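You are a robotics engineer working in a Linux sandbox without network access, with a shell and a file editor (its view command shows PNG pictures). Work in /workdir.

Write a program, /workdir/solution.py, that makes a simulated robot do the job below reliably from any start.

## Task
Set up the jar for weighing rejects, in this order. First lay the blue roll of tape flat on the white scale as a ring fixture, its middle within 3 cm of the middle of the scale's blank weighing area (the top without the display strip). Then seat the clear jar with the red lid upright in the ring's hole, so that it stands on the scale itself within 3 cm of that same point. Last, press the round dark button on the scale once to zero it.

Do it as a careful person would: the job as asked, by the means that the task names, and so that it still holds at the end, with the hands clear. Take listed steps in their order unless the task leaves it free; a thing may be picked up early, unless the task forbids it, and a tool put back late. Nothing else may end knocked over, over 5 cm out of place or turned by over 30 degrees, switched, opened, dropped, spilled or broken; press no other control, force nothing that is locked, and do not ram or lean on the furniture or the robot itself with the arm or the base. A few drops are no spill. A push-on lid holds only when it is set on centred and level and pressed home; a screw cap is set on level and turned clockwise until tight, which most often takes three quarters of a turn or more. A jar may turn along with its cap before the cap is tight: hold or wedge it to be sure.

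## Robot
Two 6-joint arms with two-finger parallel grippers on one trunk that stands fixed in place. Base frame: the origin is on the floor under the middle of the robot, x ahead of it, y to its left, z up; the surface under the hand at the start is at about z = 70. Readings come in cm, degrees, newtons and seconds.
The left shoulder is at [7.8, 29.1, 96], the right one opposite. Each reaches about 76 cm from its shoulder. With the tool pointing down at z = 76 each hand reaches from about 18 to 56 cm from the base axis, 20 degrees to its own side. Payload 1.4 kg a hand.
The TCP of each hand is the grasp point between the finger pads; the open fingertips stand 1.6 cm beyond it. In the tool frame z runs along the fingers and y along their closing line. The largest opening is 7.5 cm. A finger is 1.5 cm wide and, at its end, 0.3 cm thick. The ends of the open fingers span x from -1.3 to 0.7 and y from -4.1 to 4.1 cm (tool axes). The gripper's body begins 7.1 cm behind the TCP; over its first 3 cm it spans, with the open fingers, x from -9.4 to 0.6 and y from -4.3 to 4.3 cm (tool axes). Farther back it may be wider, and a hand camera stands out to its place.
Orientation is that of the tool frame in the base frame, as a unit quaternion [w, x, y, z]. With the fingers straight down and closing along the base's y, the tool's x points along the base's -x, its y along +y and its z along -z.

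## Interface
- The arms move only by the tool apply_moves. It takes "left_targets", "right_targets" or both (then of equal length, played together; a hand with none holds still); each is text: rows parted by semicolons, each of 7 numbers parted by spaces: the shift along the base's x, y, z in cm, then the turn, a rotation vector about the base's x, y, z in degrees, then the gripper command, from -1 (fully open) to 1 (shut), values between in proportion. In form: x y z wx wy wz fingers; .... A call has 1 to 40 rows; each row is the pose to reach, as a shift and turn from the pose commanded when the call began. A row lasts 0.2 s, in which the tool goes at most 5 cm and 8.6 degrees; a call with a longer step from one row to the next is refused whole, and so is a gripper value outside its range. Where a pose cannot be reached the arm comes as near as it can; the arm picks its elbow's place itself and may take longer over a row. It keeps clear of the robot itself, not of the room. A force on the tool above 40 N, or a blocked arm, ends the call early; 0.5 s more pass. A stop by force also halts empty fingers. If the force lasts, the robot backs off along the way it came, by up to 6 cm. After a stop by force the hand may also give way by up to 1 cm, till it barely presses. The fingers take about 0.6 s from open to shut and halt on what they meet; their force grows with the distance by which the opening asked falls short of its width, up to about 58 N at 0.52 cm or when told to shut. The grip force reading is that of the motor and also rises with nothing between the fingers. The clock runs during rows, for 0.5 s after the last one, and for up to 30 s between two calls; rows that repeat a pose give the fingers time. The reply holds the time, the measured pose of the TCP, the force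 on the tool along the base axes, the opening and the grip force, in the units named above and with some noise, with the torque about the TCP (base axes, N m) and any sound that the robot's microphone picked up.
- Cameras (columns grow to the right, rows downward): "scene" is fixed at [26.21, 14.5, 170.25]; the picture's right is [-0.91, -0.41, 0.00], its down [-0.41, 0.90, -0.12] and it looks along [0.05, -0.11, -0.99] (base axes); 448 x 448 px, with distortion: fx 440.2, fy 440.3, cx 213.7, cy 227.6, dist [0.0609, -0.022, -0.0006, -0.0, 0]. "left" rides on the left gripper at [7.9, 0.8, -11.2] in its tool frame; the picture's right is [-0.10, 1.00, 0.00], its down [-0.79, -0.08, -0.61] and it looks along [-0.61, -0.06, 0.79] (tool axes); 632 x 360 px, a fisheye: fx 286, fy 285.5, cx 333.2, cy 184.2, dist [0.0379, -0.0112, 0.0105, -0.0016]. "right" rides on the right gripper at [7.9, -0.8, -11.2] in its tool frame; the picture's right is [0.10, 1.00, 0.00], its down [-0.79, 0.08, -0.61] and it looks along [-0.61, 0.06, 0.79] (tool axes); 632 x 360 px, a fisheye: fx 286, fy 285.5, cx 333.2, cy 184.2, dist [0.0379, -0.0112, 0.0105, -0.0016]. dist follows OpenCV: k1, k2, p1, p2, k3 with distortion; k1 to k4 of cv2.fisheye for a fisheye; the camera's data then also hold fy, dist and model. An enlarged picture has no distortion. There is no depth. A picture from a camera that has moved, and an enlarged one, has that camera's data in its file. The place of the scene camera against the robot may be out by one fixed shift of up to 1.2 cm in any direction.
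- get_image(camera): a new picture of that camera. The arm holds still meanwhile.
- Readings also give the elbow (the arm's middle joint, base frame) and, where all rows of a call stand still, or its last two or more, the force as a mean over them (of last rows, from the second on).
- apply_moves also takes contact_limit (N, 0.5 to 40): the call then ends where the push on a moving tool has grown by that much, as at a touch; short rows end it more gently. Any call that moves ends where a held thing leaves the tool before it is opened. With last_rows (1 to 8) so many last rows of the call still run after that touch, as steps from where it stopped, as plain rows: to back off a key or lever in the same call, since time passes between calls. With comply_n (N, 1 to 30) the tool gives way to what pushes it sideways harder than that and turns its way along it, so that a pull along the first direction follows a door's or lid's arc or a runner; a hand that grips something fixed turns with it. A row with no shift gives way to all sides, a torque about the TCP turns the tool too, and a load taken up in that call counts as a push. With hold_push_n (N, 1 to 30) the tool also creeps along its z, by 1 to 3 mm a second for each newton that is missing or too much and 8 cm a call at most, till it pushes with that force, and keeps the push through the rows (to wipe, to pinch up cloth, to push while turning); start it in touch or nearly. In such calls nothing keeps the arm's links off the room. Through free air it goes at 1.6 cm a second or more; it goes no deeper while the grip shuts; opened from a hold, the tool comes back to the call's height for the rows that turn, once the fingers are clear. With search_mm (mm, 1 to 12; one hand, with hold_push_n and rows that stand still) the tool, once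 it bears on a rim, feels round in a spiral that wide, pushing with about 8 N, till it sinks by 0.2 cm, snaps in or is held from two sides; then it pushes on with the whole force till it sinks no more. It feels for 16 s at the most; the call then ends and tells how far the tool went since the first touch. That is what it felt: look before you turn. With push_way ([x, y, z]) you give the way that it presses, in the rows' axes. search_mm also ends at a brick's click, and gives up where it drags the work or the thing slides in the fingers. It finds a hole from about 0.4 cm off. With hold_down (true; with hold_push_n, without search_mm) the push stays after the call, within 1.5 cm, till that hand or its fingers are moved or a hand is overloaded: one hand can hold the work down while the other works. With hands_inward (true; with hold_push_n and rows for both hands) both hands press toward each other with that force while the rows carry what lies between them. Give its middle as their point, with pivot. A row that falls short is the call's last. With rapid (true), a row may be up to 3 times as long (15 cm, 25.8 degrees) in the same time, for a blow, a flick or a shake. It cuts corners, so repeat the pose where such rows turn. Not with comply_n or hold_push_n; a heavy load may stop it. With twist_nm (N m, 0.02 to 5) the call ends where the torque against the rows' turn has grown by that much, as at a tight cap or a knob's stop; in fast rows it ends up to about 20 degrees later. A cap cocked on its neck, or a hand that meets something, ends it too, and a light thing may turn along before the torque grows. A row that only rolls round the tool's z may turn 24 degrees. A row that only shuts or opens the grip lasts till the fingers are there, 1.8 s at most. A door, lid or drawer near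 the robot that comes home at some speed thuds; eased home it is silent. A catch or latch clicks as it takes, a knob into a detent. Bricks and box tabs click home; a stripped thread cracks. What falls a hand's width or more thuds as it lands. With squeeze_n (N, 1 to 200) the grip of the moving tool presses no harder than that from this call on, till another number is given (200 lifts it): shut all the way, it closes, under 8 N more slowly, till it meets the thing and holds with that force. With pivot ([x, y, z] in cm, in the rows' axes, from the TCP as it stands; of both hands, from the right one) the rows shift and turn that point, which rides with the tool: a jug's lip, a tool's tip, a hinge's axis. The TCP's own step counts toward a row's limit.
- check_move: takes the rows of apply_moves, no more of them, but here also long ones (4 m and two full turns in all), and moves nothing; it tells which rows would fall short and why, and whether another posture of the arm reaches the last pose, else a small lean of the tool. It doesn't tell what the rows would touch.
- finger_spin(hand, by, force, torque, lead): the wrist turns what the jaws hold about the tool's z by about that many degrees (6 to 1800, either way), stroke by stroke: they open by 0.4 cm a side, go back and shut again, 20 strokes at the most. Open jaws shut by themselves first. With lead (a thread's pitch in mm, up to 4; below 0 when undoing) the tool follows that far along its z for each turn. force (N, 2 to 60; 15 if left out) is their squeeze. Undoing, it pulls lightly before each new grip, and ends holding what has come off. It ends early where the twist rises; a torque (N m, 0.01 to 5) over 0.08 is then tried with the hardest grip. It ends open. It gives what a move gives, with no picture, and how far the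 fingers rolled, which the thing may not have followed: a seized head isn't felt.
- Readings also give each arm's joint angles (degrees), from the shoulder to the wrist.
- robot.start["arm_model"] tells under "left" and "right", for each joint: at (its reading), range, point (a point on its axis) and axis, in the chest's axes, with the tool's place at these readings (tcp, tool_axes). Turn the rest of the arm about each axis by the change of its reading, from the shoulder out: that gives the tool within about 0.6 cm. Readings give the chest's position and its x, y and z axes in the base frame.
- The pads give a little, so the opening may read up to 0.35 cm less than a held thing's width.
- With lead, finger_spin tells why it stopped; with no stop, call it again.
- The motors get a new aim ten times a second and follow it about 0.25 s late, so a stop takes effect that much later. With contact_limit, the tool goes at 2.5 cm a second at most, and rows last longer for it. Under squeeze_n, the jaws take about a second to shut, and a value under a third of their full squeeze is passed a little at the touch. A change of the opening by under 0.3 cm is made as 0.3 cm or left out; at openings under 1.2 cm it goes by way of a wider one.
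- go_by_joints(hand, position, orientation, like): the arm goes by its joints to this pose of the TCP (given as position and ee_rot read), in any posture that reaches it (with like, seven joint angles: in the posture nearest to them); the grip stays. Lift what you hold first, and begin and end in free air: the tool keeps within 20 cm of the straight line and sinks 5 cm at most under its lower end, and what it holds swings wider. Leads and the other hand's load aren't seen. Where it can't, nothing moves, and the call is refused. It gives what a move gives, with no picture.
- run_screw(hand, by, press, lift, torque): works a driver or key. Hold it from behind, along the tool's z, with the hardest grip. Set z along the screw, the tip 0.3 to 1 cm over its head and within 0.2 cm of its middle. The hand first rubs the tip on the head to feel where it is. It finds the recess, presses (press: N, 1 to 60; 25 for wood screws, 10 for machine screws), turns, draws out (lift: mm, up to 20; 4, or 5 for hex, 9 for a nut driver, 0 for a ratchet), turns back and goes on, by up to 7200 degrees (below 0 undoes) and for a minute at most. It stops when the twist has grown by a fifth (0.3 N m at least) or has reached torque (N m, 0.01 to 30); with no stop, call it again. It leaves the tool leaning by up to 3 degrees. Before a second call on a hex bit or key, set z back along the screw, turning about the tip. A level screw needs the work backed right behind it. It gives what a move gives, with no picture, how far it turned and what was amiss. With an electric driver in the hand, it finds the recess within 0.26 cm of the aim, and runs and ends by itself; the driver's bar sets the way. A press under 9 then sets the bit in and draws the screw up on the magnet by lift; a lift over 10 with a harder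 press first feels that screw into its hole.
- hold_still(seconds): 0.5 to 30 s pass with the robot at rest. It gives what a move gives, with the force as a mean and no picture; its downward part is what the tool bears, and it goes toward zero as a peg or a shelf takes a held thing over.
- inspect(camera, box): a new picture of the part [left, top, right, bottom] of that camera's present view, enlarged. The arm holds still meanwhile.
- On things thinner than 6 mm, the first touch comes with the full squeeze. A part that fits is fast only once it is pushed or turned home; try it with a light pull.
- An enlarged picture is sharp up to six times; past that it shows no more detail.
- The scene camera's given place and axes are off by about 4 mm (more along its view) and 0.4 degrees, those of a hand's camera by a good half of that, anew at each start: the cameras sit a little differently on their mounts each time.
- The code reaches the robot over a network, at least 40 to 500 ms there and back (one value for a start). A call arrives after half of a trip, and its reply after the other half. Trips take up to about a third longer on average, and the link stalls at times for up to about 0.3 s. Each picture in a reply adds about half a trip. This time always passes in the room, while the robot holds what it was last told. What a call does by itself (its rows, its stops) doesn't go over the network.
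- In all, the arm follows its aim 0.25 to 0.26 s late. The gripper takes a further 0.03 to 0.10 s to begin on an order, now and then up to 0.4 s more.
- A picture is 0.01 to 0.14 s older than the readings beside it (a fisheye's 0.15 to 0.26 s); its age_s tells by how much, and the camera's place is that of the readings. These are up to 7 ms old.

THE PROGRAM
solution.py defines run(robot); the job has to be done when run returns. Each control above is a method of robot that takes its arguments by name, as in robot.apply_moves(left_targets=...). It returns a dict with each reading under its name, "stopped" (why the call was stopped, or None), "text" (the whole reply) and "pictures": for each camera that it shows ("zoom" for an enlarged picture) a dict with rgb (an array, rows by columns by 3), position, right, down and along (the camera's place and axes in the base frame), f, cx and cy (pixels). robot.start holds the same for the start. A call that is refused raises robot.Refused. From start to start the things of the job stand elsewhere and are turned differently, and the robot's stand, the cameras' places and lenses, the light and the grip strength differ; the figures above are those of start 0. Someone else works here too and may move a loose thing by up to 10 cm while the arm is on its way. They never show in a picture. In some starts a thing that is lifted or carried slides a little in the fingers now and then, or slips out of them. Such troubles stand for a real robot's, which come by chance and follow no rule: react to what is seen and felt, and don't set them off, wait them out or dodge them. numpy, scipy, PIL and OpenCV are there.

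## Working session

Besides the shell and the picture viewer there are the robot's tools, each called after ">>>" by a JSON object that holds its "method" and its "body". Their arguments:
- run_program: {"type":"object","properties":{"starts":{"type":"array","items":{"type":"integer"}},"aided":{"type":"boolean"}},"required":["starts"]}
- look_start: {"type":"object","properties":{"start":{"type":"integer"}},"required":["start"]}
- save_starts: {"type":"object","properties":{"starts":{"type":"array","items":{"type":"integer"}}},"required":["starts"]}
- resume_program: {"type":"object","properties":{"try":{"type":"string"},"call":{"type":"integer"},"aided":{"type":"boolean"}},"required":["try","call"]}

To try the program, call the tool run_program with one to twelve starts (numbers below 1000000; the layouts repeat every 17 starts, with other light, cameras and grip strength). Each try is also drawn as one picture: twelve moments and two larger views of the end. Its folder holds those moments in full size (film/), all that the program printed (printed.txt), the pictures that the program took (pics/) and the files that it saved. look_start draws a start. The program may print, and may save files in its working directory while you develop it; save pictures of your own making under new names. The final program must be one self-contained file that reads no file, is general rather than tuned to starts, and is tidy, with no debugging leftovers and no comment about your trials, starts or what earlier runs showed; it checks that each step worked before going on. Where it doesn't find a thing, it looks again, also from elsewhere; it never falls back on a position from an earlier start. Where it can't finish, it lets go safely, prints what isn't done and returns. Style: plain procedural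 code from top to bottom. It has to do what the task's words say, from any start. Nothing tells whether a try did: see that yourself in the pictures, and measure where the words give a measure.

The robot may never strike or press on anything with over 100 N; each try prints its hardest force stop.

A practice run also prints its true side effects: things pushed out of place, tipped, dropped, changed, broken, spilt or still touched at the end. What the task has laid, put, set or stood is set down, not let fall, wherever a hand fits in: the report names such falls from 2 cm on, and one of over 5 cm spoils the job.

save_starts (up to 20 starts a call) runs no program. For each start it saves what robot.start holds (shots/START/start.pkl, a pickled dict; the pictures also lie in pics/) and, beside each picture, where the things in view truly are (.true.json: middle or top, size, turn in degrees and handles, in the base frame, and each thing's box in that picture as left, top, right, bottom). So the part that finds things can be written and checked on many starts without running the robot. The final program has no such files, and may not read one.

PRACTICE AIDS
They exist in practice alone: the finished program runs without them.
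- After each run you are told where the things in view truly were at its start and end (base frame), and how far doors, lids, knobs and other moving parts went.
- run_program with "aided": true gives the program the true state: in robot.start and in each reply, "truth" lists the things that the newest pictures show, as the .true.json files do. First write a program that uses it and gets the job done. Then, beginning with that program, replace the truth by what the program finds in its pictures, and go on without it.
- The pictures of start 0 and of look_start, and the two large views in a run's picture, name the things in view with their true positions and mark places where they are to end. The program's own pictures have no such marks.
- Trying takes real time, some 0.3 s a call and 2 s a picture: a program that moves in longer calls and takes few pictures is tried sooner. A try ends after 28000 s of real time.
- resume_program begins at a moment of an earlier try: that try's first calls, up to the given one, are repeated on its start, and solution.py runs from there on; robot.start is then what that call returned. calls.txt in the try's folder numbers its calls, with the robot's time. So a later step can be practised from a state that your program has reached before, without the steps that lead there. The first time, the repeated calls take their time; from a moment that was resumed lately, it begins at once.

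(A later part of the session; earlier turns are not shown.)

View /workdir/pics/scenes0.png

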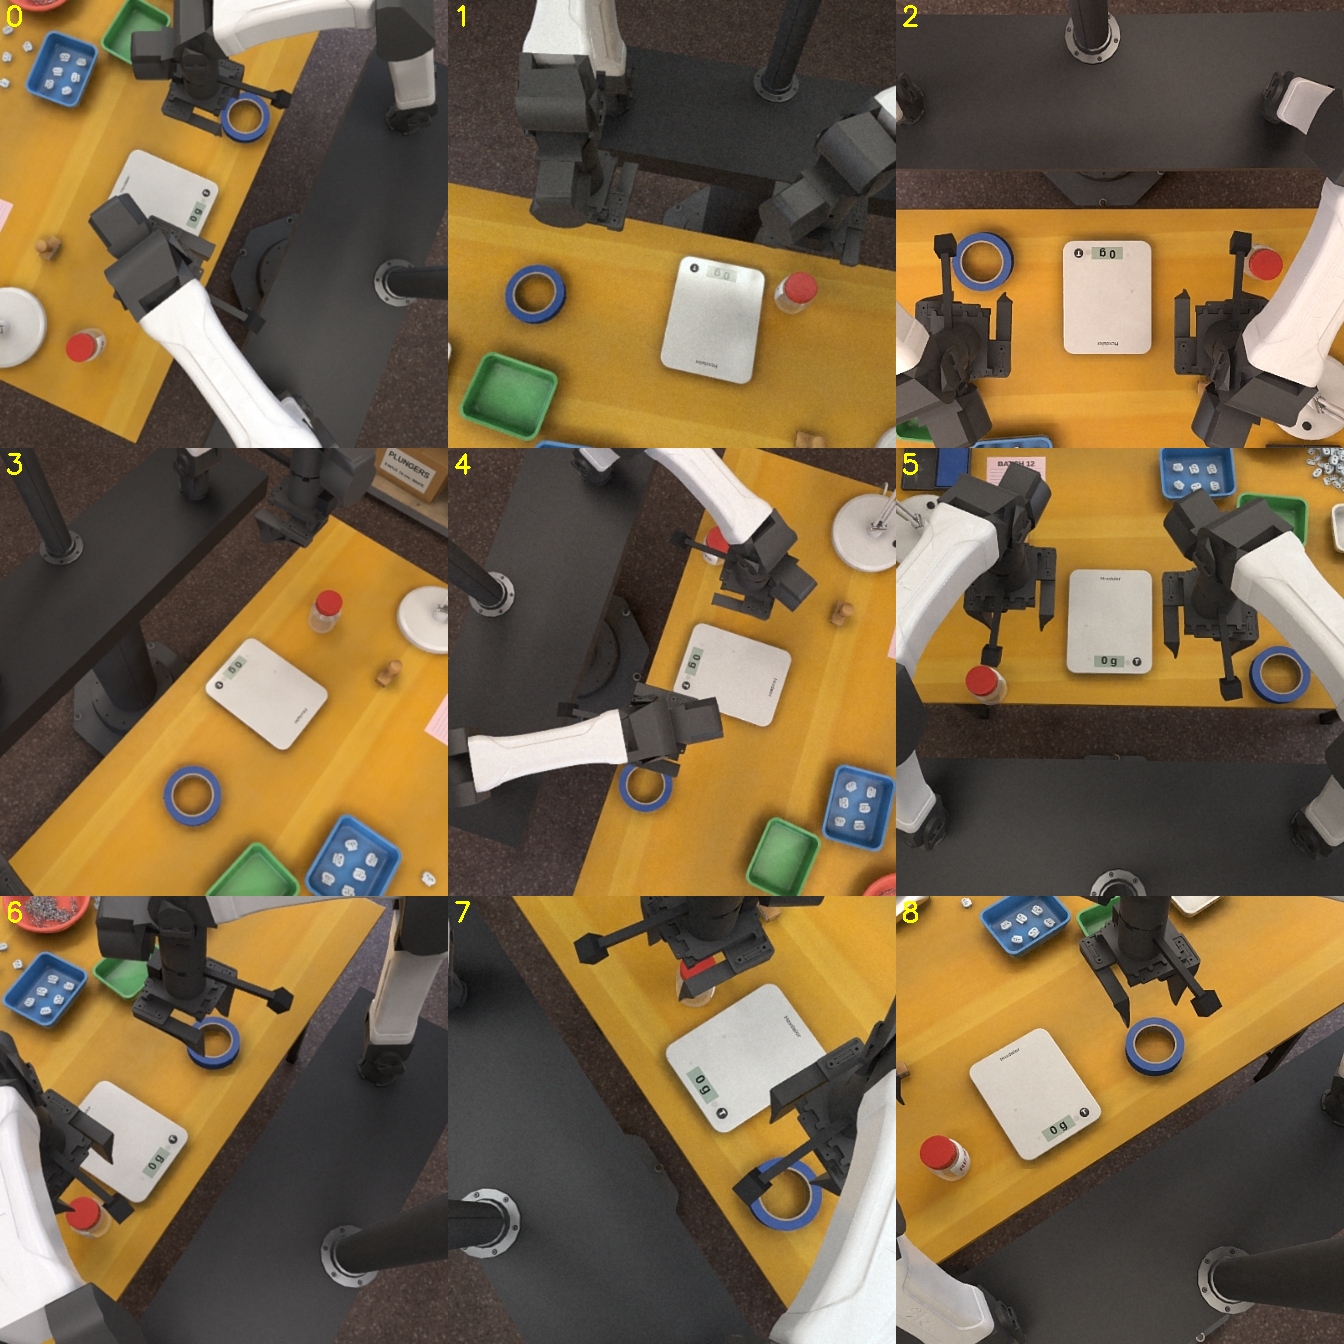

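View /workdir/pics/scenes1.png

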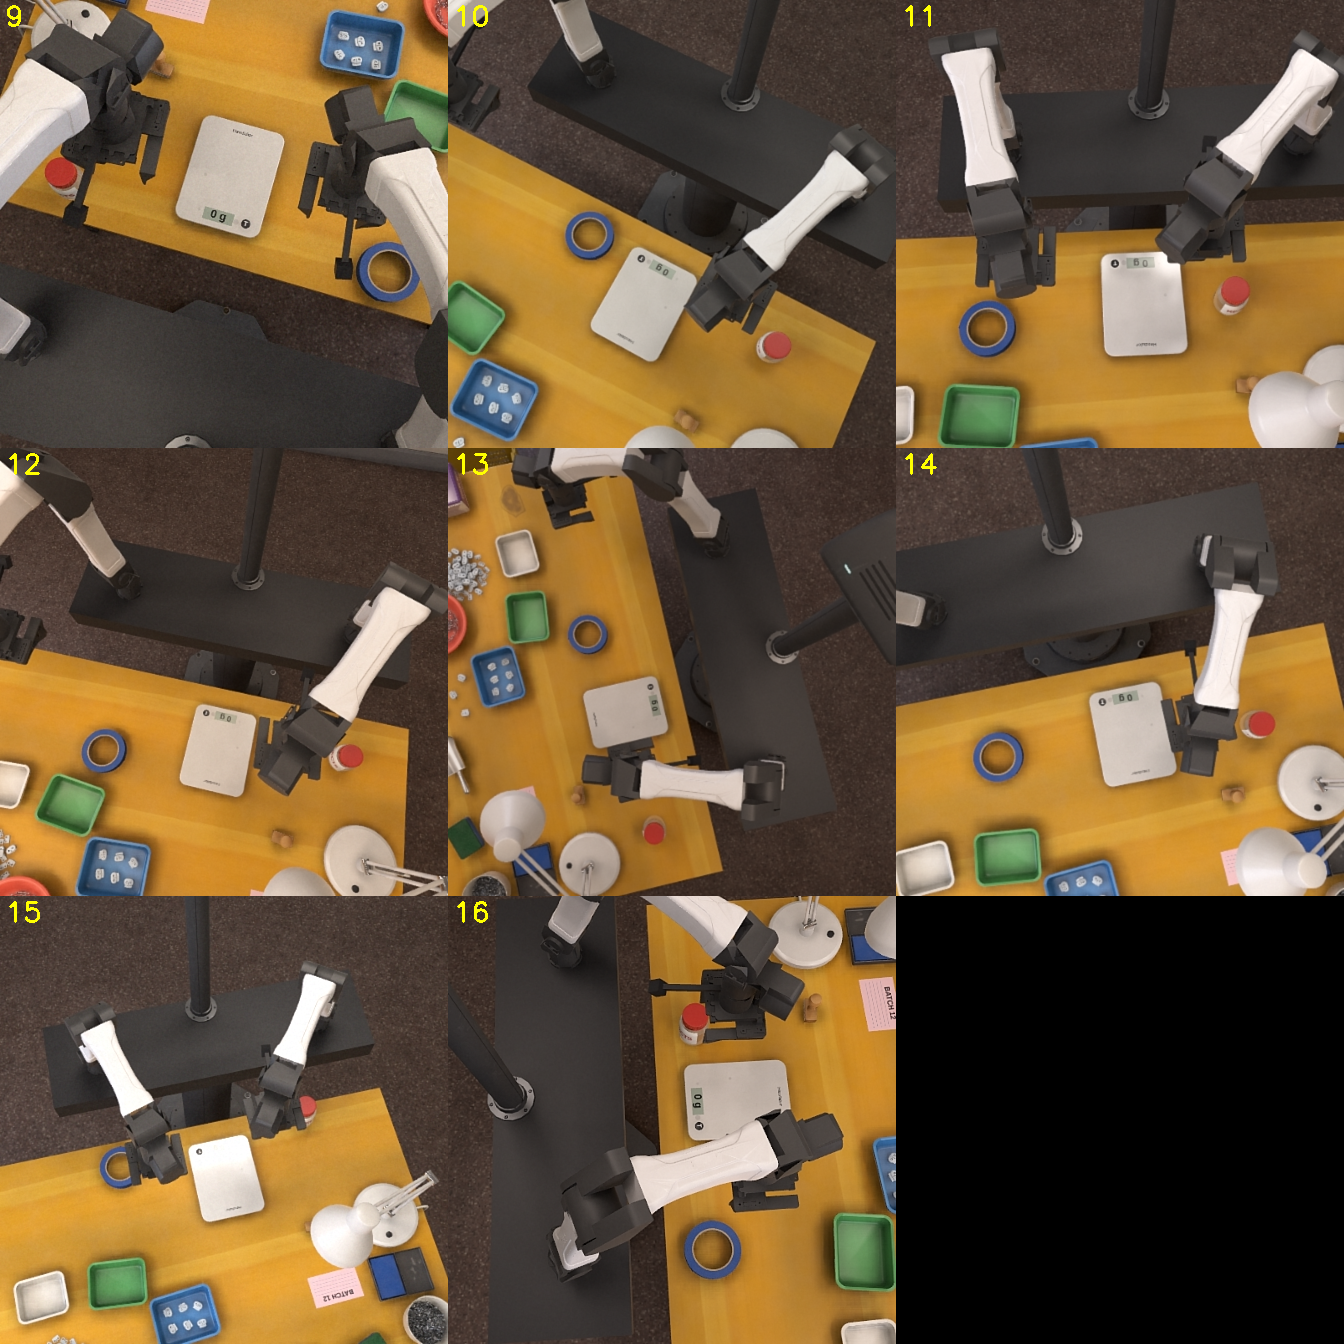

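```bash
cd /workdir; python3 -c "
import pickle, json, numpy as np, cv2
ims=[]
for i in [1,2,7,11]:
    s=pickle.load(open(f'shots/{i}/start.pkl','rb'))
    ims.append(np.hstack([s['pictures'][c]['rgb'][:,:,::-1] for c in ['left','right']]))
cv2.imwrite('pics/hands.png',np.vstack(ims))
for i in range(17):
    s=pickle.load(open(f'shots/{i}/start.pkl','rb'))
    print(i,[(c,s['pictures'][c]['rgb'].shape,s['pictures'][c]['f'],s['pictures'][c]['cx'],s['pictures'][c]['cy'],s['pictures'][c]['model']) for c in ['left','right','scene']])
s=pickle.load(open(f'shots/1/start.pkl','rb'))
for c in ['left','scene']: print(open(f'shots/1/pics/000_{c}.true.json').read())
"
```

```text
0 [('left', (360, 632, 3), 286.0, 333.2, 184.2, 'fisheye'), ('right', (360, 632, 3), 286.0, 333.2, 184.2, 'fisheye'), ('scene', (448, 448, 3), 440.2, 213.7, 227.6, 'radial')]
1 [('left', (360, 632, 3), 286.0, 333.2, 184.2, 'fisheye'), ('right', (360, 632, 3), 286.0, 333.2, 184.2, 'fisheye'), ('scene', (448, 448, 3), 488.5, 213.7, 227.6, 'radial')]
2 [('left', (360, 632, 3), 286.0, 333.2, 184.2, 'fisheye'), ('right', (360, 632, 3), 286.0, 333.2, 184.2, 'fisheye'), ('scene', (448, 448, 3), 493.1, 213.7, 227.6, 'radial')]
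3 [('left', (360, 632, 3), 286.0, 333.2, 184.2, 'fisheye'), ('right', (360, 632, 3), 286.0, 333.2, 184.2, 'fisheye'), ('scene', (448, 448, 3), 477.1, 213.7, 227.6, 'radial')]
4 [('left', (360, 632, 3), 286.0, 333.2, 184.2, 'fisheye'), ('right', (360, 632, 3), 286.0, 333.2, 184.2, 'fisheye'), ('scene', (448, 448, 3), 616.7, 213.7, 227.6, 'radial')]
5 [('left', (360, 632, 3), 286.0, 333.2, 184.2, 'fisheye'), ('right', (360, 632, 3), 286.0, 333.2, 184.2, 'fisheye'), ('scene', (448, 448, 3), 505.1, 213.7, 227.6, 'radial')]
6 [('left', (360, 632, 3), 286.0, 333.2, 184.2, 'fisheye'), ('right', (360, 632, 3), 286.0, 333.2, 184.2, 'fisheye'), ('scene', (448, 448, 3), 474.7, 213.7, 227.6, 'radial')]
7 [('left', (360, 632, 3), 286.0, 333.2, 184.2, 'fisheye'), ('right', (360, 632, 3), 286.0, 333.2, 184.2, 'fisheye'), ('scene', (448, 448, 3), 559.6, 213.7, 227.6, 'radial')]
8 [('left', (360, 632, 3), 286.0, 333.2, 184.2, 'fisheye'), ('right', (360, 632, 3), 286.0, 333.2, 184.2, 'fisheye'), ('scene', (448, 448, 3), 501.0, 213.7, 227.6, 'radial')]
9 [('left', (360, 632, 3), 286.0, 333.2, 184.2, 'fisheye'), ('right', (360, 632, 3), 286.0, 333.2, 184.2, 'fisheye'), ('scene', (448, 448, 3), 517.2, 213.7, 227.6, 'radial')]
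10 [('left', (360, 632, 3), 286.0, 333.2, 184.2, 'fisheye'), ('right', (360, 632, 3), 286.0, 333.2, 184.2, 'fisheye'), ('scene', (448, 448, 3), 577.3, 213.7, 227.6, 'radial')]
11 [('left', (360, 632, 3), 286.0, 333.2, 184.2, 'fisheye'), ('right', (360, 632, 3), 286.0, 333.2, 184.2, 'fisheye'), ('scene', (448, 448, 3), 616.7, 213.7, 227.6, 'radial')]
12 [('left', (360, 632, 3), 286.0, 333.2, 184.2, 'fisheye'), ('right', (360, 632, 3), 286.0, 333.2, 184.2, 'fisheye'), ('scene', (448, 448, 3), 361.2, 213.7, 227.6, 'radial')]
13 [('left', (360, 632, 3), 286.0, 333.2, 184.2, 'fisheye'), ('right', (360, 632, 3), 286.0, 333.2, 184.2, 'fisheye'), ('scene', (448, 448, 3), 486.3, 213.7, 227.6, 'radial')]
14 [('left', (360, 632, 3), 286.0, 333.2, 184.2, 'fisheye'), ('right', (360, 632, 3), 286.0, 333.2, 184.2, 'fisheye'), ('scene', (448, 448, 3), 591.1, 213.7, 227.6, 'radial')]
15 [('left', (360, 632, 3), 286.0, 333.2, 184.2, 'fisheye'), ('right', (360, 632, 3), 286.0, 333.2, 184.2, 'fisheye'), ('scene', (448, 448, 3), 616.7, 213.7, 227.6, 'radial')]
16 [('left', (360, 632, 3), 286.0, 333.2, 184.2, 'fisheye'), ('right', (360, 632, 3), 286.0, 333.2, 184.2, 'fisheye'), ('scene', (448, 448, 3), 616.7, 213.7, 227.6, 'radial')]
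{"time_s": 0.0, "things": [{"name": "masking tape", "centre": [42.9, -37.7, 71.2], "size": [11.2, 11.2, 2.5], "yaw": -173.0, "tilt": 0, "foot_top_z": [70.0, 72.5], "box": [89, 172, 143, 225]}, {"name": "kitchen scale pan", "top": [41.8, -3.0, 71.8], "size": [14.6, 14.0], "yaw": -90.0}, {"name": "reject jar", "centre": [33.0, 11.0, 74.4], "size": [6.4, 6.4, 8.8], "yaw": -62.0, "tilt": 0, "foot_top_z": [70.0, 78.8], "box": [337, 69, 393, 122]}, {"name": "kitchen scale tare button", "centre": [31.4, -8.5, 71.9], "handles": [[31.4, -8.5, 72.1]], "moves": "slides", "axis": [0.0, 0.0, -1.0], "now": -0.0, "shut_open": [0.0, 0.2], "box": [212, 105, 226, 119]}, {"name": "jar lid", "centre": [33.0, 11.0, 78.4], "size": [5.4, 5.4, 1.5], "yaw": -62.0, "tilt": 0, "foot_top_z": [77.6, 79.1], "box": [344, 90, 396, 140]}, {"name": "kitchen scale", "centre": [40.0, -3.0, 70.9], "size": [17.0, 22.0, 1.8], "yaw": -90.0, "tilt": 0, "foot_top_z": [70.0, 71.8], "box": [197, 74, 338, 212]}, {"name": "rubber stamp", "centre": [58.0, 17.0, 73.4], "size": [5.2, 2.9, 6.9], "yaw": -95.0, "tilt": 0, "foot_top_z": [70.0, 76.9], "box": [392, 208, 412, 243]}, {"name": "green parts tray", "centre": [61.5, -36.0, 71.7], "size": [14.0, 11.0, 3.5], "yaw": 84.0, "tilt": 0, "foot_top_z": [70.0, 73.5], "box": [129, 236, 185, 282]}, {"name": "desk lamp", "centre": [62.5, 26.6, 92.8], "size": [17.0, 37.4, 45.6], "yaw": 20.0, "tilt": 0, "foot_top_z": [70.0, 115.6], "box": [397, 165, 606, 493]}]}
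{"time_s": 0.0, "things": [{"name": "masking tape", "centre": [42.9, -37.7, 71.2], "size": [11.2, 11.2, 2.5], "yaw": -173.0, "tilt": 0, "foot_top_z": [70.0, 72.5], "box": [57, 264, 118, 324]}, {"name": "kitchen scale pan", "top": [41.8, -3.0, 71.8], "size": [14.6, 14.0], "yaw": -90.0}, {"name": "reject jar", "centre": [33.0, 11.0, 74.4], "size": [6.4, 6.4, 8.8], "yaw": -62.0, "tilt": 0, "foot_top_z": [70.0, 78.8], "box": [326, 275, 366, 314]}, {"name": "kitchen scale tare button", "centre": [31.4, -8.5, 71.9], "handles": [[31.4, -8.5, 72.1]], "moves": "slides", "axis": [0.0, 0.0, -1.0], "now": -0.0, "shut_open": [0.0, 0.2], "box": [242, 263, 251, 273]}, {"name": "jar lid", "centre": [33.0, 11.0, 78.4], "size": [5.4, 5.4, 1.5], "yaw": -62.0, "tilt": 0, "foot_top_z": [77.6, 79.1], "box": [337, 272, 370, 303]}, {"name": "kitchen scale", "centre": [40.0, -3.0, 70.9], "size": [17.0, 22.0, 1.8], "yaw": -90.0, "tilt": 0, "foot_top_z": [70.0, 71.8], "box": [213, 256, 317, 384]}, {"name": "rubber stamp", "centre": [58.0, 17.0, 73.4], "size": [5.2, 2.9, 6.9], "yaw": -95.0, "tilt": 0, "foot_top_z": [70.0, 76.9], "box": [345, 431, 380, 456]}, {"name": "green parts tray", "centre": [61.5, -36.0, 71.7], "size": [14.0, 11.0, 3.5], "yaw": 84.0, "tilt": 0, "foot_top_z": [70.0, 73.5], "box": [11, 352, 110, 441]}, {"name": "desk lamp", "centre": [62.5, 26.6, 92.8], "size": [17.0, 37.4, 45.6], "yaw": 20.0, "tilt": 0, "foot_top_z": [70.0, 115.6], "box": [399, 424, 452, 466]}]}
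```

View /workdir/pics/hands.png

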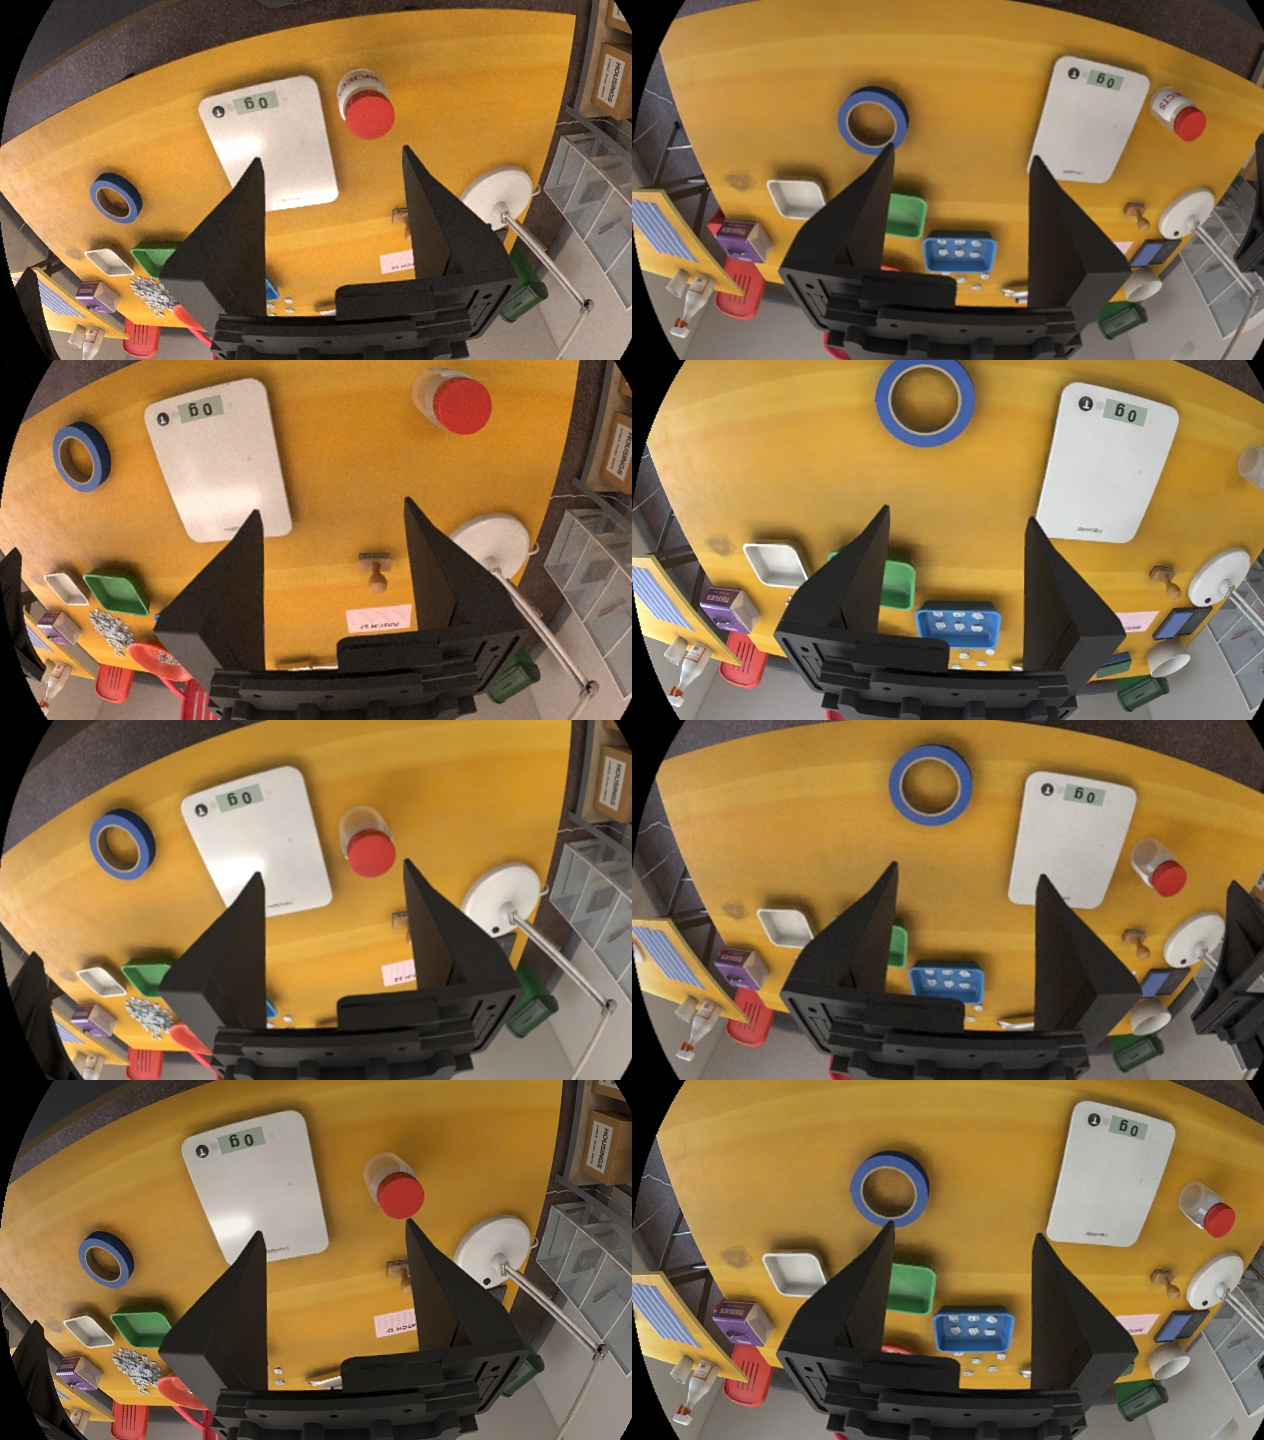

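```bash
mkdir -p /workdir/dev; cd /workdir; cat > dev/base.py <<'EOF'
import numpy as np, cv2, pickle
from scipy.spatial.transform import Rotation as Rot
np.set_printoptions(precision=2, suppress=True, linewidth=160)
DOWN = np.array([[-1.0,0,0],[0,1,0],[0,0,-1]])
def rz(d): return Rot.from_euler('z', d, degrees=True).as_matrix()
def pose(r, h):
    q = r[h+'_ee_rot']
    return np.array(r[h+'_position'],float), Rot.from_quat([q[1],q[2],q[3],q[0]]).as_matrix()
def axes(c): return np.array([c['right'],c['down'],c['along']],float).T
def cam_project(c, X):
    X=np.atleast_2d(X)
    f=c['f']; fy=c.get('fy',f); d=c.get('dist')
    if c.get('model')=='fisheye':
        r=np.hypot(X[:,0],X[:,1])+1e-12; t=np.arctan2(r,X[:,2])
        td=t*(1+d[0]*t**2+d[1]*t**4+d[2]*t**6+d[3]*t**8)
        x,y=X[:,0]*td/r,X[:,1]*td/r
    else:
        x,y=X[:,0]/X[:,2],X[:,1]/X[:,2]
        if d is not None:
            r2=x*x+y*y; k=1+d[0]*r2+d[1]*r2**2+d[4]*r2**3
            x,y=x*k+2*d[2]*x*y+d[3]*(r2+2*x*x), y*k+d[2]*(r2+2*y*y)+2*d[3]*x*y
    return np.c_[f*x+c['cx'],fy*y+c['cy']]
def project(c,P): return cam_project(c,(np.atleast_2d(P)-c['position'])@axes(c))
LOG=[]
class S: pass
def keep(tag, r):
    LOG.append((tag,r)); S.last=r
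    return r
def go(robot, h, p, R, grip, step=3.0, hold=2, **kw):
    p0,R0=pose(S.last,h)
    d=np.array(p)-p0; w=Rot.from_matrix(R@R0.T).as_rotvec(degrees=True)
    n=int(max(1,np.ceil(np.linalg.norm(d)/step),np.ceil(np.linalg.norm(w)/7)))
    rows=[np.r_[d*k/n,w*k/n,grip] for k in list(range(1,n+1))+[n]*hold]
    r=robot.apply_moves(**{h+'_targets':';'.join(' '.join('%.3f'%v for v in row) for row in rows)},**kw)
    keep('go',r)
    p1,R1=pose(r,h)
    print('go',h,np.array(p),'err',p1-p,Rot.from_matrix(R1@R.T).as_rotvec(degrees=True),'F',r[h+'_wrist_force'],'op',r[h+'_opening'],r[h+'_gripper_force'],r['stopped'],'t',r['time'],list(r['pictures']) if 'pictures' in r else None)
    return r
def thing(r,name):
    t=r['truth']
    return t
EOF
cat > dev/e1.py <<'EOF'
def run(robot):
    keep('start',robot.start)
    print(robot.start['truth'])
    r=go(robot,'left',[33,33,92],DOWN,-1)
    print(r['text'])
    print(r.keys())
    go(robot,'left',[33,33,92],DOWN,-1)
    go(robot,'right',[33,-33,92],DOWN,-1)
    go(robot,'right',[33,-33,92],DOWN,-1)
    r=keep('scene',robot.get_image(camera='scene'))
    print(r['text']); print(r.keys())
    c=r['pictures']['scene']
    for P,s in [([45,2,71.8],70),([35.5,-23.3,72],38),([45.7,36.7,76],38),([36.4,0,72],38)]:
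        u,v=project(c,np.array(P))[0]
        r=keep('zoom',robot.inspect(camera='scene',box=[int(u-s),int(v-s),int(u+s),int(v+s)]))
        print({k:(v if k!='rgb' else v.shape) for k,v in r['pictures']['zoom'].items()})
    print(r['text'])
    for p in [[40,-23,88],[37,-23,80],[37,-23,76]]:
        go(robot,'right',p,DOWN,-1); go(robot,'right',p,DOWN,-1)
        keep('right',robot.get_image(camera='right'))
    r=keep('zoom',robot.inspect(camera='right',box=[230,60,430,260]))
    print({k:(v if k!='rgb' else v.shape) for k,v in r['pictures']['zoom'].items()})
    go(robot,'right',[37,-23,88],DOWN,-1)
    for p in [[45,2,90],[42,-2,82],[38,-3,78]]:
        go(robot,'right',p,DOWN,1); go(robot,'right',p,DOWN,1)
        keep('right',robot.get_image(camera='right'))
    go(robot,'right',[37,-23,88],DOWN,-1)
    for p in [[46,36.7,90],[45.7,36.7,84],[45.7,36.7,82]]:
        go(robot,'left',p,DOWN,-1); go(robot,'left',p,DOWN,-1)
        keep('left',robot.get_image(camera='left'))
    r=keep('zoom',robot.inspect(camera='left',box=[230,20,430,220]))
    go(robot,'left',[42,30,92],DOWN,-1)
    for p in [[45,2,90],[46,2,82]]:
        go(robot,'left',p,DOWN,-1); go(robot,'left',p,DOWN,-1)
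        keep('left',robot.get_image(camera='left'))
    pickle.dump(LOG,open('log.pkl','wb'))
EOF
cat dev/base.py dev/e1.py > solution.py
```

```text
(no output)
```

>>> {"method": "run_program", "body": {"starts": [0], "aided": true}}

```text
start 0: the program crashed; ended at 11 s after 9 calls; force stops 0; side effects: none; picture: runs/002_start0/film.png
truly, at the start (base frame, cm): masking tape middle [35.5, -23.3, 71.2], turned 160.0 degrees; kitchen scale pan top [46.8, 2.0, 71.8], turned -90.0 degrees; reject jar middle [45.7, 36.7, 74.4], turned -119.0 degrees; kitchen scale tare button middle [36.4, -3.5, 71.9], slid to -0.0 (shut 0.0, open 0.2); kitchen scale middle [45.0, 2.0, 70.9], turned -90.0 degrees; jar lid middle [45.7, 36.7, 78.4], turned -119.0 degrees; green parts tray middle [66.5, -31.0, 71.7], turned 84.0 degrees; finished cord lock middle [75.7, -16.0, 70.8], turned 109.0 degrees; finished cord lock middle [75.9, -12.2, 70.8], turned -132.0 degrees; finished cord lock middle [75.8, -19.9, 70.8], turned -167.0 degrees
truly, at the end (base frame, cm): masking tape middle [35.5, -23.3, 71.2], turned 160.0 degrees; kitchen scale pan top [46.8, 2.0, 71.8], turned -90.0 degrees; reject jar middle [45.7, 36.7, 74.4], turned -119.0 degrees; kitchen scale tare button middle [36.4, -3.5, 71.9], slid to -0.0 (shut 0.0, open 0.2); jar lid middle [45.7, 36.7, 78.4], turned -119.0 degrees; desk lamp middle [67.5, 31.6, 92.8], turned 20.0 degrees; rubber stamp middle [63.0, 22.0, 73.4], turned -95.0 degrees; kitchen scale middle [45.0, 2.0, 70.9], turned -90.0 degrees; green parts tray middle [66.5, -31.0, 71.7], turned 84.0 degrees; desk lamp switch middle [69.4, 39.9, 72.2], slid to -0.0 (shut 0.0, open 0.2); white parts tray middle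 [65.5, -50.0, 71.5], turned 93.0 degrees
truly, parts that move: kitchen scale tare button slides from 0 (shut) to 2 (open) mm: -0 at the start, -0 to -0 on the way, -0 at the end; desk lamp switch slides from 0 (shut) to 2 (open) mm: -0 at the start, -0 to -0 on the way, -0 at the end
es: [[1.0, 0.0, 0.0], [0.0, 1.0, 0.0], [0.0, 0.0, 1.0]]
dict_keys(['stopped', 'text', 'time', 'left_position', 'left_ee_rot', 'left_wrist_force', 'left_mean force', 'left_torque', 'left_opening', 'left_gripper_force', 'left_joint angles', 'left_elbow', 'right_position', 'right_ee_rot', 'right_wrist_force', 'right_mean force', 'right_torque', 'right_opening', 'right_gripper_force', 'right_joint angles', 'right_elbow', "left joints allow a turn about the tool's z of", 'chest position', 'chest axes', 'truth', 'pictures'])
go left [33 33 92] err [ 0.07 -0.11 -0.01] [-0.34  0.   -0.23] F [-0.5, -1.0, 2.2] op 7.5 0.1 None t 4.0 []
go right [ 33 -33  92] err [ 0.06  0.03 -0.09] [-0.11  0.57 -0.23] F [3.2, 0.8, 0.2] op 7.5 0.1 None t 6.8 []
go right [ 33 -33  92] err [ 0.01  0.04 -0.06] [0.11 0.   0.11] F [3.2, -0.2, -0.1] op 7.5 0.0 None t 8.3 []
taken
dict_keys(['stopped', 'text', 'taken', 'truth', 'pictures'])
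{'position': array([ 26.21,  14.5 , 170.25]), 'right': array([-0.91, -0.41,  0.  ]), 'down': array([-0.41,  0.9 , -0.12]), 'along': array([ 0.05, -0.11, -0.99]), 'f': 1413.0, 'cx': 395.3, 'cy': 331.2, 'age_s': 0.038, 'rgb': (448, 448, 3)}
{'position': array([ 26.21,  14.5 , 170.25]), 'right': array([-0.91, -0.41,  0.  ]), 'down': array([-0.41,  0.9 , -0.12]), 'along': array([ 0.05, -0.11, -0.99]), 'f': 2604.9, 'cx': 45.3, 'cy': 897.7, 'age_s': 0.026, 'rgb': (448, 448, 3)}
{'position': array([ 26.21,  14.5 , 170.25]), 'right': array([-0.91, -0.41,  0.  ]), 'down': array([-0.41,  0.9 , -0.12]), 'along': array([ 0.05, -0.11, -0.99]), 'f': 2613.5, 'cx': 987.3, 'cy': -431.8, 'age_s': 0.042, 'rgb': (448, 448, 3)}
{'position': array([ 26.21,  14.5 , 170.25]), 'right': array([-0.91, -0.41,  0.  ]), 'down': array([-0.41,  0.9 , -0.12]), 'along': array([ 0.05, -0.11, -0.99]), 'f': 2596.3, 'cx': 310.7, 'cy': 374.4, 'age_s': 0.034, 'rgb': (448, 448, 3)}
5.90 times; it has an f, cx and cy of its own
Traceback (most recent call last):
  File "solution.py", line 60, in run
    go(robot,'right',p,DOWN,-1); go(robot,'right',p,DOWN,-1)
    ~~^^^^^^^^^^^^^^^^^^^^^^^^^
  File "solution.py", line 30, in go
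    p0,R0=pose(S.last,h)
          ~~~~^^^^^^^^^^
  File "solution.py", line 7, in pose
    q = r[h+'_ee_rot']
        ~^^^^^^^^^^^^^
KeyError: 'right_ee_rot'
```

```bash
cd /workdir; ls -R runs/002_start0 | head -40; cat runs/002_start0/printed.txt | head -40 | cut -c1-1500; cat runs/002_start0/calls.txt | cut -c1-200
python3 - <<'EOF'
s=open('/workdir/dev/base.py').read()
s=s.replace("    LOG.append((tag,r)); S.last=r\n","    LOG.append((tag,r))\n    if 'left_position' in r: S.last=r\n")
open('/workdir/dev/base.py','w').write(s)
EOF
cat dev/base.py dev/e1.py > solution.py
```

```text
runs/002_start0:
calls.txt
film
film.png
pics
printed.txt
solution.py

runs/002_start0/film:
00_0s.png
01_0s.png
02_7s.png
03_7s.png
04_7s.png
05_7s.png
06_9s.png
07_9s.png
08_9s.png
09_9s.png
10_11s.png
11_11s.png

runs/002_start0/pics:
000_left.json
000_left.png
000_right.json
000_right.png
000_scene.json
000_scene.png
006_scene.json
006_scene.png
007_zoom.json
007_zoom.png
008_zoom.json
008_zoom.png
009_zoom.json
009_zoom.png
010_zoom.json
010_zoom.png
[{'name': 'masking tape', 'centre': [35.5, -23.3, 71.2], 'size': [11.2, 11.2, 2.5], 'yaw': 160.0, 'tilt': 0, 'foot_top_z': [70.0, 72.5]}, {'name': 'kitchen scale pan', 'top': [46.8, 2.0, 71.8], 'size': [14.6, 14.0], 'yaw': -90.0}, {'name': 'reject jar', 'centre': [45.7, 36.7, 74.4], 'size': [6.4, 6.4, 8.8], 'yaw': -119.0, 'tilt': 0, 'foot_top_z': [70.0, 78.8]}, {'name': 'kitchen scale tare button', 'centre': [36.4, -3.5, 71.9], 'handles': [[36.4, -3.5, 72.1]], 'moves': 'slides', 'axis': [0.0, 0.0, -1.0], 'now': -0.0, 'shut_open': [0.0, 0.2]}, {'name': 'kitchen scale', 'centre': [45.0, 2.0, 70.9], 'size': [17.0, 22.0, 1.8], 'yaw': -90.0, 'tilt': 0, 'foot_top_z': [70.0, 71.8]}, {'name': 'jar lid', 'centre': [45.7, 36.7, 78.4], 'size': [5.4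, 5.4, 1.5], 'yaw': -119.0, 'tilt': 0, 'foot_top_z': [77.6, 79.1]}, {'name': 'green parts tray', 'centre': [66.5, -31.0, 71.7], 'size': [14.0, 11.0, 3.5], 'yaw': 84.0, 'tilt': 0, 'foot_top_z': [70.0, 73.5]}, {'name': 'finished cord lock', 'centre': [75.7, -16.0, 70.8], 'size': [2.4, 1.6, 0.8], 'yaw': 109.0, 'tilt': 0, 'foot_top_z': [70.4, 71.2]}, {'name': 'finished cord lock', 'centre': [75.9, -12.2, 70.8], 'size': [2.4, 1.6, 0.8], 'yaw': -132.0, 'tilt': 0, 'foot_top_z': [70.4, 71.2]}, {'name': 'finished cord lock', 'centre': [75.8, -19.9, 70.8], 'size': [2.4, 1.6, 0.8], 'yaw': -167.0, 'tilt': 0, 'foot_top_z': [70.4, 71.2]}]
go left [33 33 92] err [0.09 0.04 0.47] [ 0.8  -0.46  0.23] F [0.9, -0.5, 2.1] op 7.5 0.0 None t 2.5 []
time: 2.5
left_position: [33.09, 33.04, 92.47]
left_ee_rot: [0.004, -0.002, 1.0, 0.007]
left_wrist_force: [0.9, -0.5, 2.1]
left_mean force: [0.12, -0.47, 2.06]
left_torque: [0.04, 0.02, 0.05]
left_opening: 7.5
left_gripper_force: 0.0
left_joint angles: [-5.1, 10.4, 0.0, 105.8, 63.2, 90.7, -4.9]
left_elbow: [12.69, 30.59, 122.01]
right_position: [36.72, -14.4, 92.43]
right_ee_rot: [0.002, -0.002, 1.0, 0.004]
right_wrist_force: [0.1, 0.0, 1.1]
right_mean force: [0.22, 0.1, 0.04]
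right_torque: [0.04, 0.0, 0.02]
right_opening: 7.5
right_gripper_force: 0.0
right_joint angles: [23.8, 25.4, 0.0, 86.1, 68.2, 89.6, 23.6]
right_elbow: [18.18, -24.61, 119.91]
left joints allow a turn about the tool's z of: [120.0, -130.0]
chest position: [-0.01, 0.01, 95.99]
chest axes: [[1.0, 0.0, 0.0], [0.0, 1.0, 0.0], [0.0, 0.0, 1.0]]
dict_keys(['stopped', 'text', 'time', 'left_position', 'left_ee_rot', 'left_wrist_force', 'left_mean force', 'left_torque', 'left_opening', 'left_gripper_force', 'left_joint angles', 'left_elbow', 'right_position', 'right_ee_rot', 'right_wrist_force', 'right_mean force', 'right_torque', 'right_opening', 'right_gripper_force', 'right_joint angles', 'right_elbow', "left joints allow a turn about the tool's z of", 'chest position', 'chest axes', 'truth', 'pictures'])
go left [33 33 92] err [ 0.07 -0.11 -0.01] [-0.34  0.   -0.23] F [-0.5, -1.0, 2.2] op 7.5 0.1 None t 4.0 []
go right [ 33 -33  92] err [ 0.06  0.03 -0.09] [-0.11  0.57 -0.23] F [3.2, 0.8, 0.2] op 7.5 0.1 None t 6.8 []
go right [ 33 -33  92] err [ 0.01  0.04 -0.06] [0.11 0.   0.11] F [3.2, -0.2, -0.1] op 7.5 0.0 None t 8.3 []
taken
dict_keys(['stopped', 'text', 'taken', 'truth', 'pictures'])
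{'position': array([ 26.21,  14.5 , 170.25]), 'right': array([-0.91, -0.41,  0.  ]), 'down': array([-0.41,  0.9 , -0.12]), 'along': array([ 0.05, -0.11, -0.99]), 'f': 1413.0, 'cx': 395.3, 'cy': 331.2, 'age_s': 0.038, 'rgb': (448, 448, 3)}
{'position': array([ 26.21,  14.5 , 170.25]), 'right': array([-0.91, -0.41,  0.  ]), 'down': array([-0.41,  0.9 , -0.12]), 'along': array([ 0.05, -0.11, -0.99]), 'f': 2604.9, 'cx': 45.3, 'cy': 897.7, 'age_s': 0.026, 'rgb': (448, 448, 3)}
{'position': array([ 26.21,  14.5 , 170.25]), 'right': array([-0.91, -0.41,  0.  ]), 'down': array([-0.41,  0.9 , -0.12]), 'along': array([ 0.05, -0.11, -0.99]), 'f': 2613.5, 'cx': 987.3, 'cy': -431.8, 'age_s': 0.042, 'rgb': (448, 448, 3)}
{'position': array([ 26.21,  14.5 , 170.25]), 'right': array([-0.91, -0.41,  0.  ]), 'down': array([-0.41,  0.9 , -0.12]), 'along': array([ 0.05, -0.11, -0.99]), 'f': 2596.3, 'cx': 310.7, 'cy': 374.4, 'age_s': 0.034, 'rgb': (448, 448, 3)}
5.90 times; it has an f, cx and cy of its own
Traceback (most recent call last):
1 2.5 s apply_moves
2 4.0 s apply_moves
3 6.8 s apply_moves
4 8.3 s apply_moves
5 8.7 s get_image
6 9.2 s inspect
7 9.7 s inspect
8 10.2 s inspect
9 10.7 s inspect
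```

>>> {"method": "run_program", "body": {"starts": [0], "aided": true}}

```text
start 0: the program ran to its end; ended at 64 s after 47 calls; force stops 0; side effects: none; picture: runs/003_start0/film.png
truly, at the start (base frame, cm): masking tape middle [35.5, -23.3, 71.2], turned 160.0 degrees; kitchen scale pan top [46.8, 2.0, 71.8], turned -90.0 degrees; reject jar middle [45.7, 36.7, 74.4], turned -119.0 degrees; kitchen scale tare button middle [36.4, -3.5, 71.9], slid to -0.0 (shut 0.0, open 0.2); kitchen scale middle [45.0, 2.0, 70.9], turned -90.0 degrees; jar lid middle [45.7, 36.7, 78.4], turned -119.0 degrees; green parts tray middle [66.5, -31.0, 71.7], turned 84.0 degrees; finished cord lock middle [75.7, -16.0, 70.8], turned 109.0 degrees; finished cord lock middle [75.9, -12.2, 70.8], turned -132.0 degrees; finished cord lock middle [75.8, -19.9, 70.8], turned -167.0 degrees
truly, at the end (base frame, cm): masking tape middle [35.5, -23.3, 71.2], turned 160.0 degrees; kitchen scale pan top [46.8, 2.0, 71.8], turned -90.0 degrees; reject jar middle [45.7, 36.7, 74.4], turned -119.0 degrees; kitchen scale tare button middle [36.4, -3.5, 71.9], slid to -0.0 (shut 0.0, open 0.2); kitchen scale middle [45.0, 2.0, 70.9], turned -90.0 degrees; rubber stamp middle [63.0, 22.0, 73.4], turned -95.0 degrees; jar lid middle [45.7, 36.7, 78.4], turned -119.0 degrees; green parts tray middle [66.5, -31.0, 71.7], turned 84.0 degrees; finished cord lock middle [75.9, -12.2, 70.8], turned -132.0 degrees; finished cord lock middle [75.7, -16.0, 70.8], turned 109.0 degrees; blue parts tray middle [78.0, -16.0, 71.7], turned 94.0 degrees; finished cord lock middle [80.1, -12.2, 70.8], turned -84.0 degrees; finished cord lock middle [75.8, -19.9, 70.8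], turned -167.0 degrees; desk lamp middle [67.5, 31.6, 92.8], turned 20.0 degrees; cord lock button middle [79.7, -15.3, 70.8], slid to -0.0 (shut 0.0, open 0.3); finished cord lock middle [80.0, -15.9, 70.8], turned 21.0 degrees
truly, parts that move: kitchen scale tare button slides from 0 (shut) to 2 (open) mm: -0 at the start, -0 to -0 on the way, -0 at the end; desk lamp switch slides from 0 (shut) to 2 (open) mm: -0 at the start, -0 to -0 on the way, -0 at the end; cord lock button slides from 0 (shut) to 3 (open) mm: -0 at the start, -0 to -0 on the way, -0 at the end
   -0.11 -0.11] F [0.5, -0.2, 1.5] op 7.5 0.0 None t 20.6 []
go right [ 37 -23  76] err [ 0.01  0.   -0.01] [ 0.   -0.11 -0.11] F [0.0, -1.5, 0.8] op 7.5 0.1 None t 22.1 []
{'position': array([ 29.12, -23.72,  87.16]), 'right': array([-0.1,  1. ,  0. ]), 'down': array([0.79, 0.08, 0.61]), 'along': array([ 0.61,  0.06, -0.79]), 'f': 818.6, 'cx': 326.8, 'cy': 397.4, 'age_s': 0.205, 'rgb': (632, 632, 3)}
go right [ 37 -23  88] err [-0.69 -0.17 -0.87] [-0.34  1.38  0.  ] F [0.7, 0.5, -1.1] op 7.5 0.0 None t 25.4 []
go right [45  2 90] err [-0.63 -4.15  0.  ] [ 2.06 -2.63  0.69] F [-12.0, -9.4, -4.5] op 0.0 41.8 None t 27.9 []
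go right [45  2 90] err [-0.37 -3.88  0.2 ] [ 2.64 -3.32  0.69] F [-4.9, -3.8, -1.4] op 0.0 42.4 None t 29.0 []
go right [42 -2 82] err [-1.28 -0.75 -1.07] [-2.52  3.55 -0.34] F [3.3, 2.0, -0.5] op 0.0 42.3 None t 31.5 []
go right [42 -2 82] err [-0.04  0.06  0.01] [ 0.   -0.11 -0.34] F [5.8, 5.6, -0.9] op 0.0 42.1 None t 33.0 []
go right [38 -3 78] err [-0.03 -0.06  0.08] [-0.23  0.11  0.34] F [5.2, 2.2, -1.3] op 0.0 42.0 None t 35.1 []
go right [38 -3 78] err [-0.02 -0.03  0.05] [0.   0.   0.23] F [4.3, 2.8, -2.0] op 0.0 42.0 None t 36.6 []
go right [ 37 -23  88] err [0.41 0.28 0.34] [ 0.34 -0.57 -0.57] F [3.5, 0.1, -0.5] op 7.5 0.0 None t 40.1 []
go left [46.  36.7 90. ] err [-0.03 -0.29 -0.16] [-0.23 -0.23  0.34] F [-7.0, -0.8, -0.3] op 7.5 0.1 None t 42.3 []
go left [46.  36.7 90. ] err [0.1  0.05 0.07] [-0.23 -0.23 -0.23] F [-4.5, -1.4, -0.3] op 7.5 0.1 None t 43.9 []
go left [45.7 36.7 84. ] err [0.13 0.04 0.43] [ 0.   -0.34 -0.23] F [0.1, -0.1, 0.8] op 7.5 0.1 None t 46.5 []
go left [45.7 36.7 84. ] err [-0.04  0.04 -0.07] [-0.11  0.11  0.11] F [0.1, 0.1, 1.4] op 7.5 0.0 None t 48.0 []
go left [45.7 36.7 82. ] err [ 0.06  0.03 -0.05] [0.   0.23 0.  ] F [0.8, 0.8, 1.7] op 7.5 0.1 None t 50.0 []
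go left [45.7 36.7 82. ] err [ 0.05  0.03 -0.06] [0.   0.23 0.  ] F [0.8, -0.2, 1.2] op 7.5 0.2 None t 51.5 []
go left [42 30 92] err [-0.38  0.04 -1.06] [-0.11  1.15  0.  ] F [2.6, 1.0, -0.2] op 7.5 0.1 None t 54.9 []
go left [45  2 90] err [-0.31  2.86  1.04] [-0.69 -1.03  0.11] F [5.0, -4.2, 3.8] op 7.5 0.0 None t 57.8 []
go left [45  2 90] err [-0.53  2.49  0.75] [-0.46 -1.03  0.  ] F [-2.1, 2.0, 0.7] op 7.5 0.0 None t 58.9 []
go left [46  2 82] err [ 0.   -0.01 -0.86] [ 0.57  0.46 -0.11] F [3.1, -1.6, -1.5] op 7.5 0.1 None t 61.5 []
go left [46  2 82] err [-0.17  0.18 -0.49] [0.69 0.57 0.  ] F [2.3, 0.3, -1.3] op 7.5 0.0 None t 62.9 []
```

```bash
cd /workdir; ls runs/003_start0 runs/003_start0/pics | tr '\n' ' '; grep '^go' runs/003_start0/printed.txt | head -14; cat > dev/mont.py <<'EOF'
import sys, cv2, numpy as np
def mont(files, out, cols=2, h=None):
    ims=[cv2.imread(f) if isinstance(f,str) else f for f in files]
    if h: ims=[cv2.resize(i,(int(i.shape[1]*h/i.shape[0]),h),interpolation=cv2.INTER_AREA) for i in ims]
    H=max(i.shape[0] for i in ims); W=max(i.shape[1] for i in ims)
    rows=(len(ims)+cols-1)//cols
    m=np.zeros((rows*H,cols*W,3),np.uint8)
    for k,i in enumerate(ims):
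        i=i.copy()
        if isinstance(files[k],str): cv2.putText(i,files[k].split('/')[-1][:-4],(3,14),0,0.5,(0,255,0),1)
        m[k//cols*H:k//cols*H+i.shape[0],k%cols*W:k%cols*W+i.shape[1]]=i
    cv2.imwrite(out,m)
if __name__=='__main__':
    mont(sys.argv[3:],sys.argv[1],int(sys.argv[2]))
EOF
P=runs/003_start0/pics; python3 dev/mont.py pics/m1.png 3 $P/006_scene.png $P/00[789]_zoom.png $P/010_zoom.png; python3 dev/mont.py pics/m2.png 2 $(ls $P/*right.png $P/*left.png | sort | tail -n +3 | head -10)
```

```text
runs/003_start0: calls.txt film film.png log.pkl pics printed.txt solution.py  runs/003_start0/pics: 000_left.json 000_left.png 000_right.json 000_right.png 000_scene.json 000_scene.png 006_scene.json 006_scene.png 007_zoom.json 007_zoom.png 008_zoom.json 008_zoom.png 009_zoom.json 009_zoom.png 010_zoom.json 010_zoom.png 014_right.json 014_right.png 017_right.json 017_right.png 021_right.json 021_right.png 022_zoom.json 022_zoom.png 027_right.json 027_right.png 031_right.json 031_right.png 034_right.json 034_right.png 039_left.json 039_left.png 043_left.json 043_left.png 047_left.json 047_left.png 048_zoom.json 048_zoom.png 053_left.json 053_left.png 057_left.json 057_left.png go left [33 33 92] err [0.09 0.04 0.47] [ 0.8  -0.46  0.23] F [0.9, -0.5, 2.1] op 7.5 0.0 None t 2.5 []
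go left [33 33 92] err [ 0.07 -0.11 -0.01] [-0.34  0.   -0.23] F [-0.5, -1.0, 2.2] op 7.5 0.1 None t 4.0 []
go right [ 33 -33  92] err [ 0.06  0.03 -0.09] [-0.11  0.57 -0.23] F [3.2, 0.8, 0.2] op 7.5 0.1 None t 6.8 []
go right [ 33 -33  92] err [ 0.01  0.04 -0.06] [0.11 0.   0.11] F [3.2, -0.2, -0.1] op 7.5 0.0 None t 8.3 []
go right [ 40 -23  88] err [-0.17 -0.03  0.38] [ 0.46 -0.8   0.34] F [-4.8, -1.4, 0.7] op 7.5 0.0 None t 13.1 []
go right [ 40 -23  88] err [-0.05 -0.02 -0.09] [-0.34  0.23 -0.11] F [-4.0, -1.2, -0.9] op 7.5 0.1 None t 14.6 []
go right [ 37 -23  80] err [ 0.58 -0.09  0.41] [-0.11 -0.57  0.11] F [0.8, 0.1, 1.4] op 7.5 0.1 None t 16.9 []
go right [ 37 -23  80] err [-0.09 -0.01 -0.22] [-0.11  0.11 -0.34] F [0.8, -0.9, 1.4] op 7.5 0.1 None t 18.4 []
go right [ 37 -23  76] err [0.07 0.09 0.1 ] [ 0.   -0.11 -0.11] F [0.5, -0.2, 1.5] op 7.5 0.0 None t 20.6 []
go right [ 37 -23  76] err [ 0.01  0.   -0.01] [ 0.   -0.11 -0.11] F [0.0, -1.5, 0.8] op 7.5 0.1 None t 22.1 []
go right [ 37 -23  88] err [-0.69 -0.17 -0.87] [-0.34  1.38  0.  ] F [0.7, 0.5, -1.1] op 7.5 0.0 None t 25.4 []
go right [45  2 90] err [-0.63 -4.15  0.  ] [ 2.06 -2.63  0.69] F [-12.0, -9.4, -4.5] op 0.0 41.8 None t 27.9 []
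go right [45  2 90] err [-0.37 -3.88  0.2 ] [ 2.64 -3.32  0.69] F [-4.9, -3.8, -1.4] op 0.0 42.4 None t 29.0 []
go right [42 -2 82] err [-1.28 -0.75 -1.07] [-2.52  3.55 -0.34] F [3.3, 2.0, -0.5] op 0.0 42.3 None t 31.5 []
```

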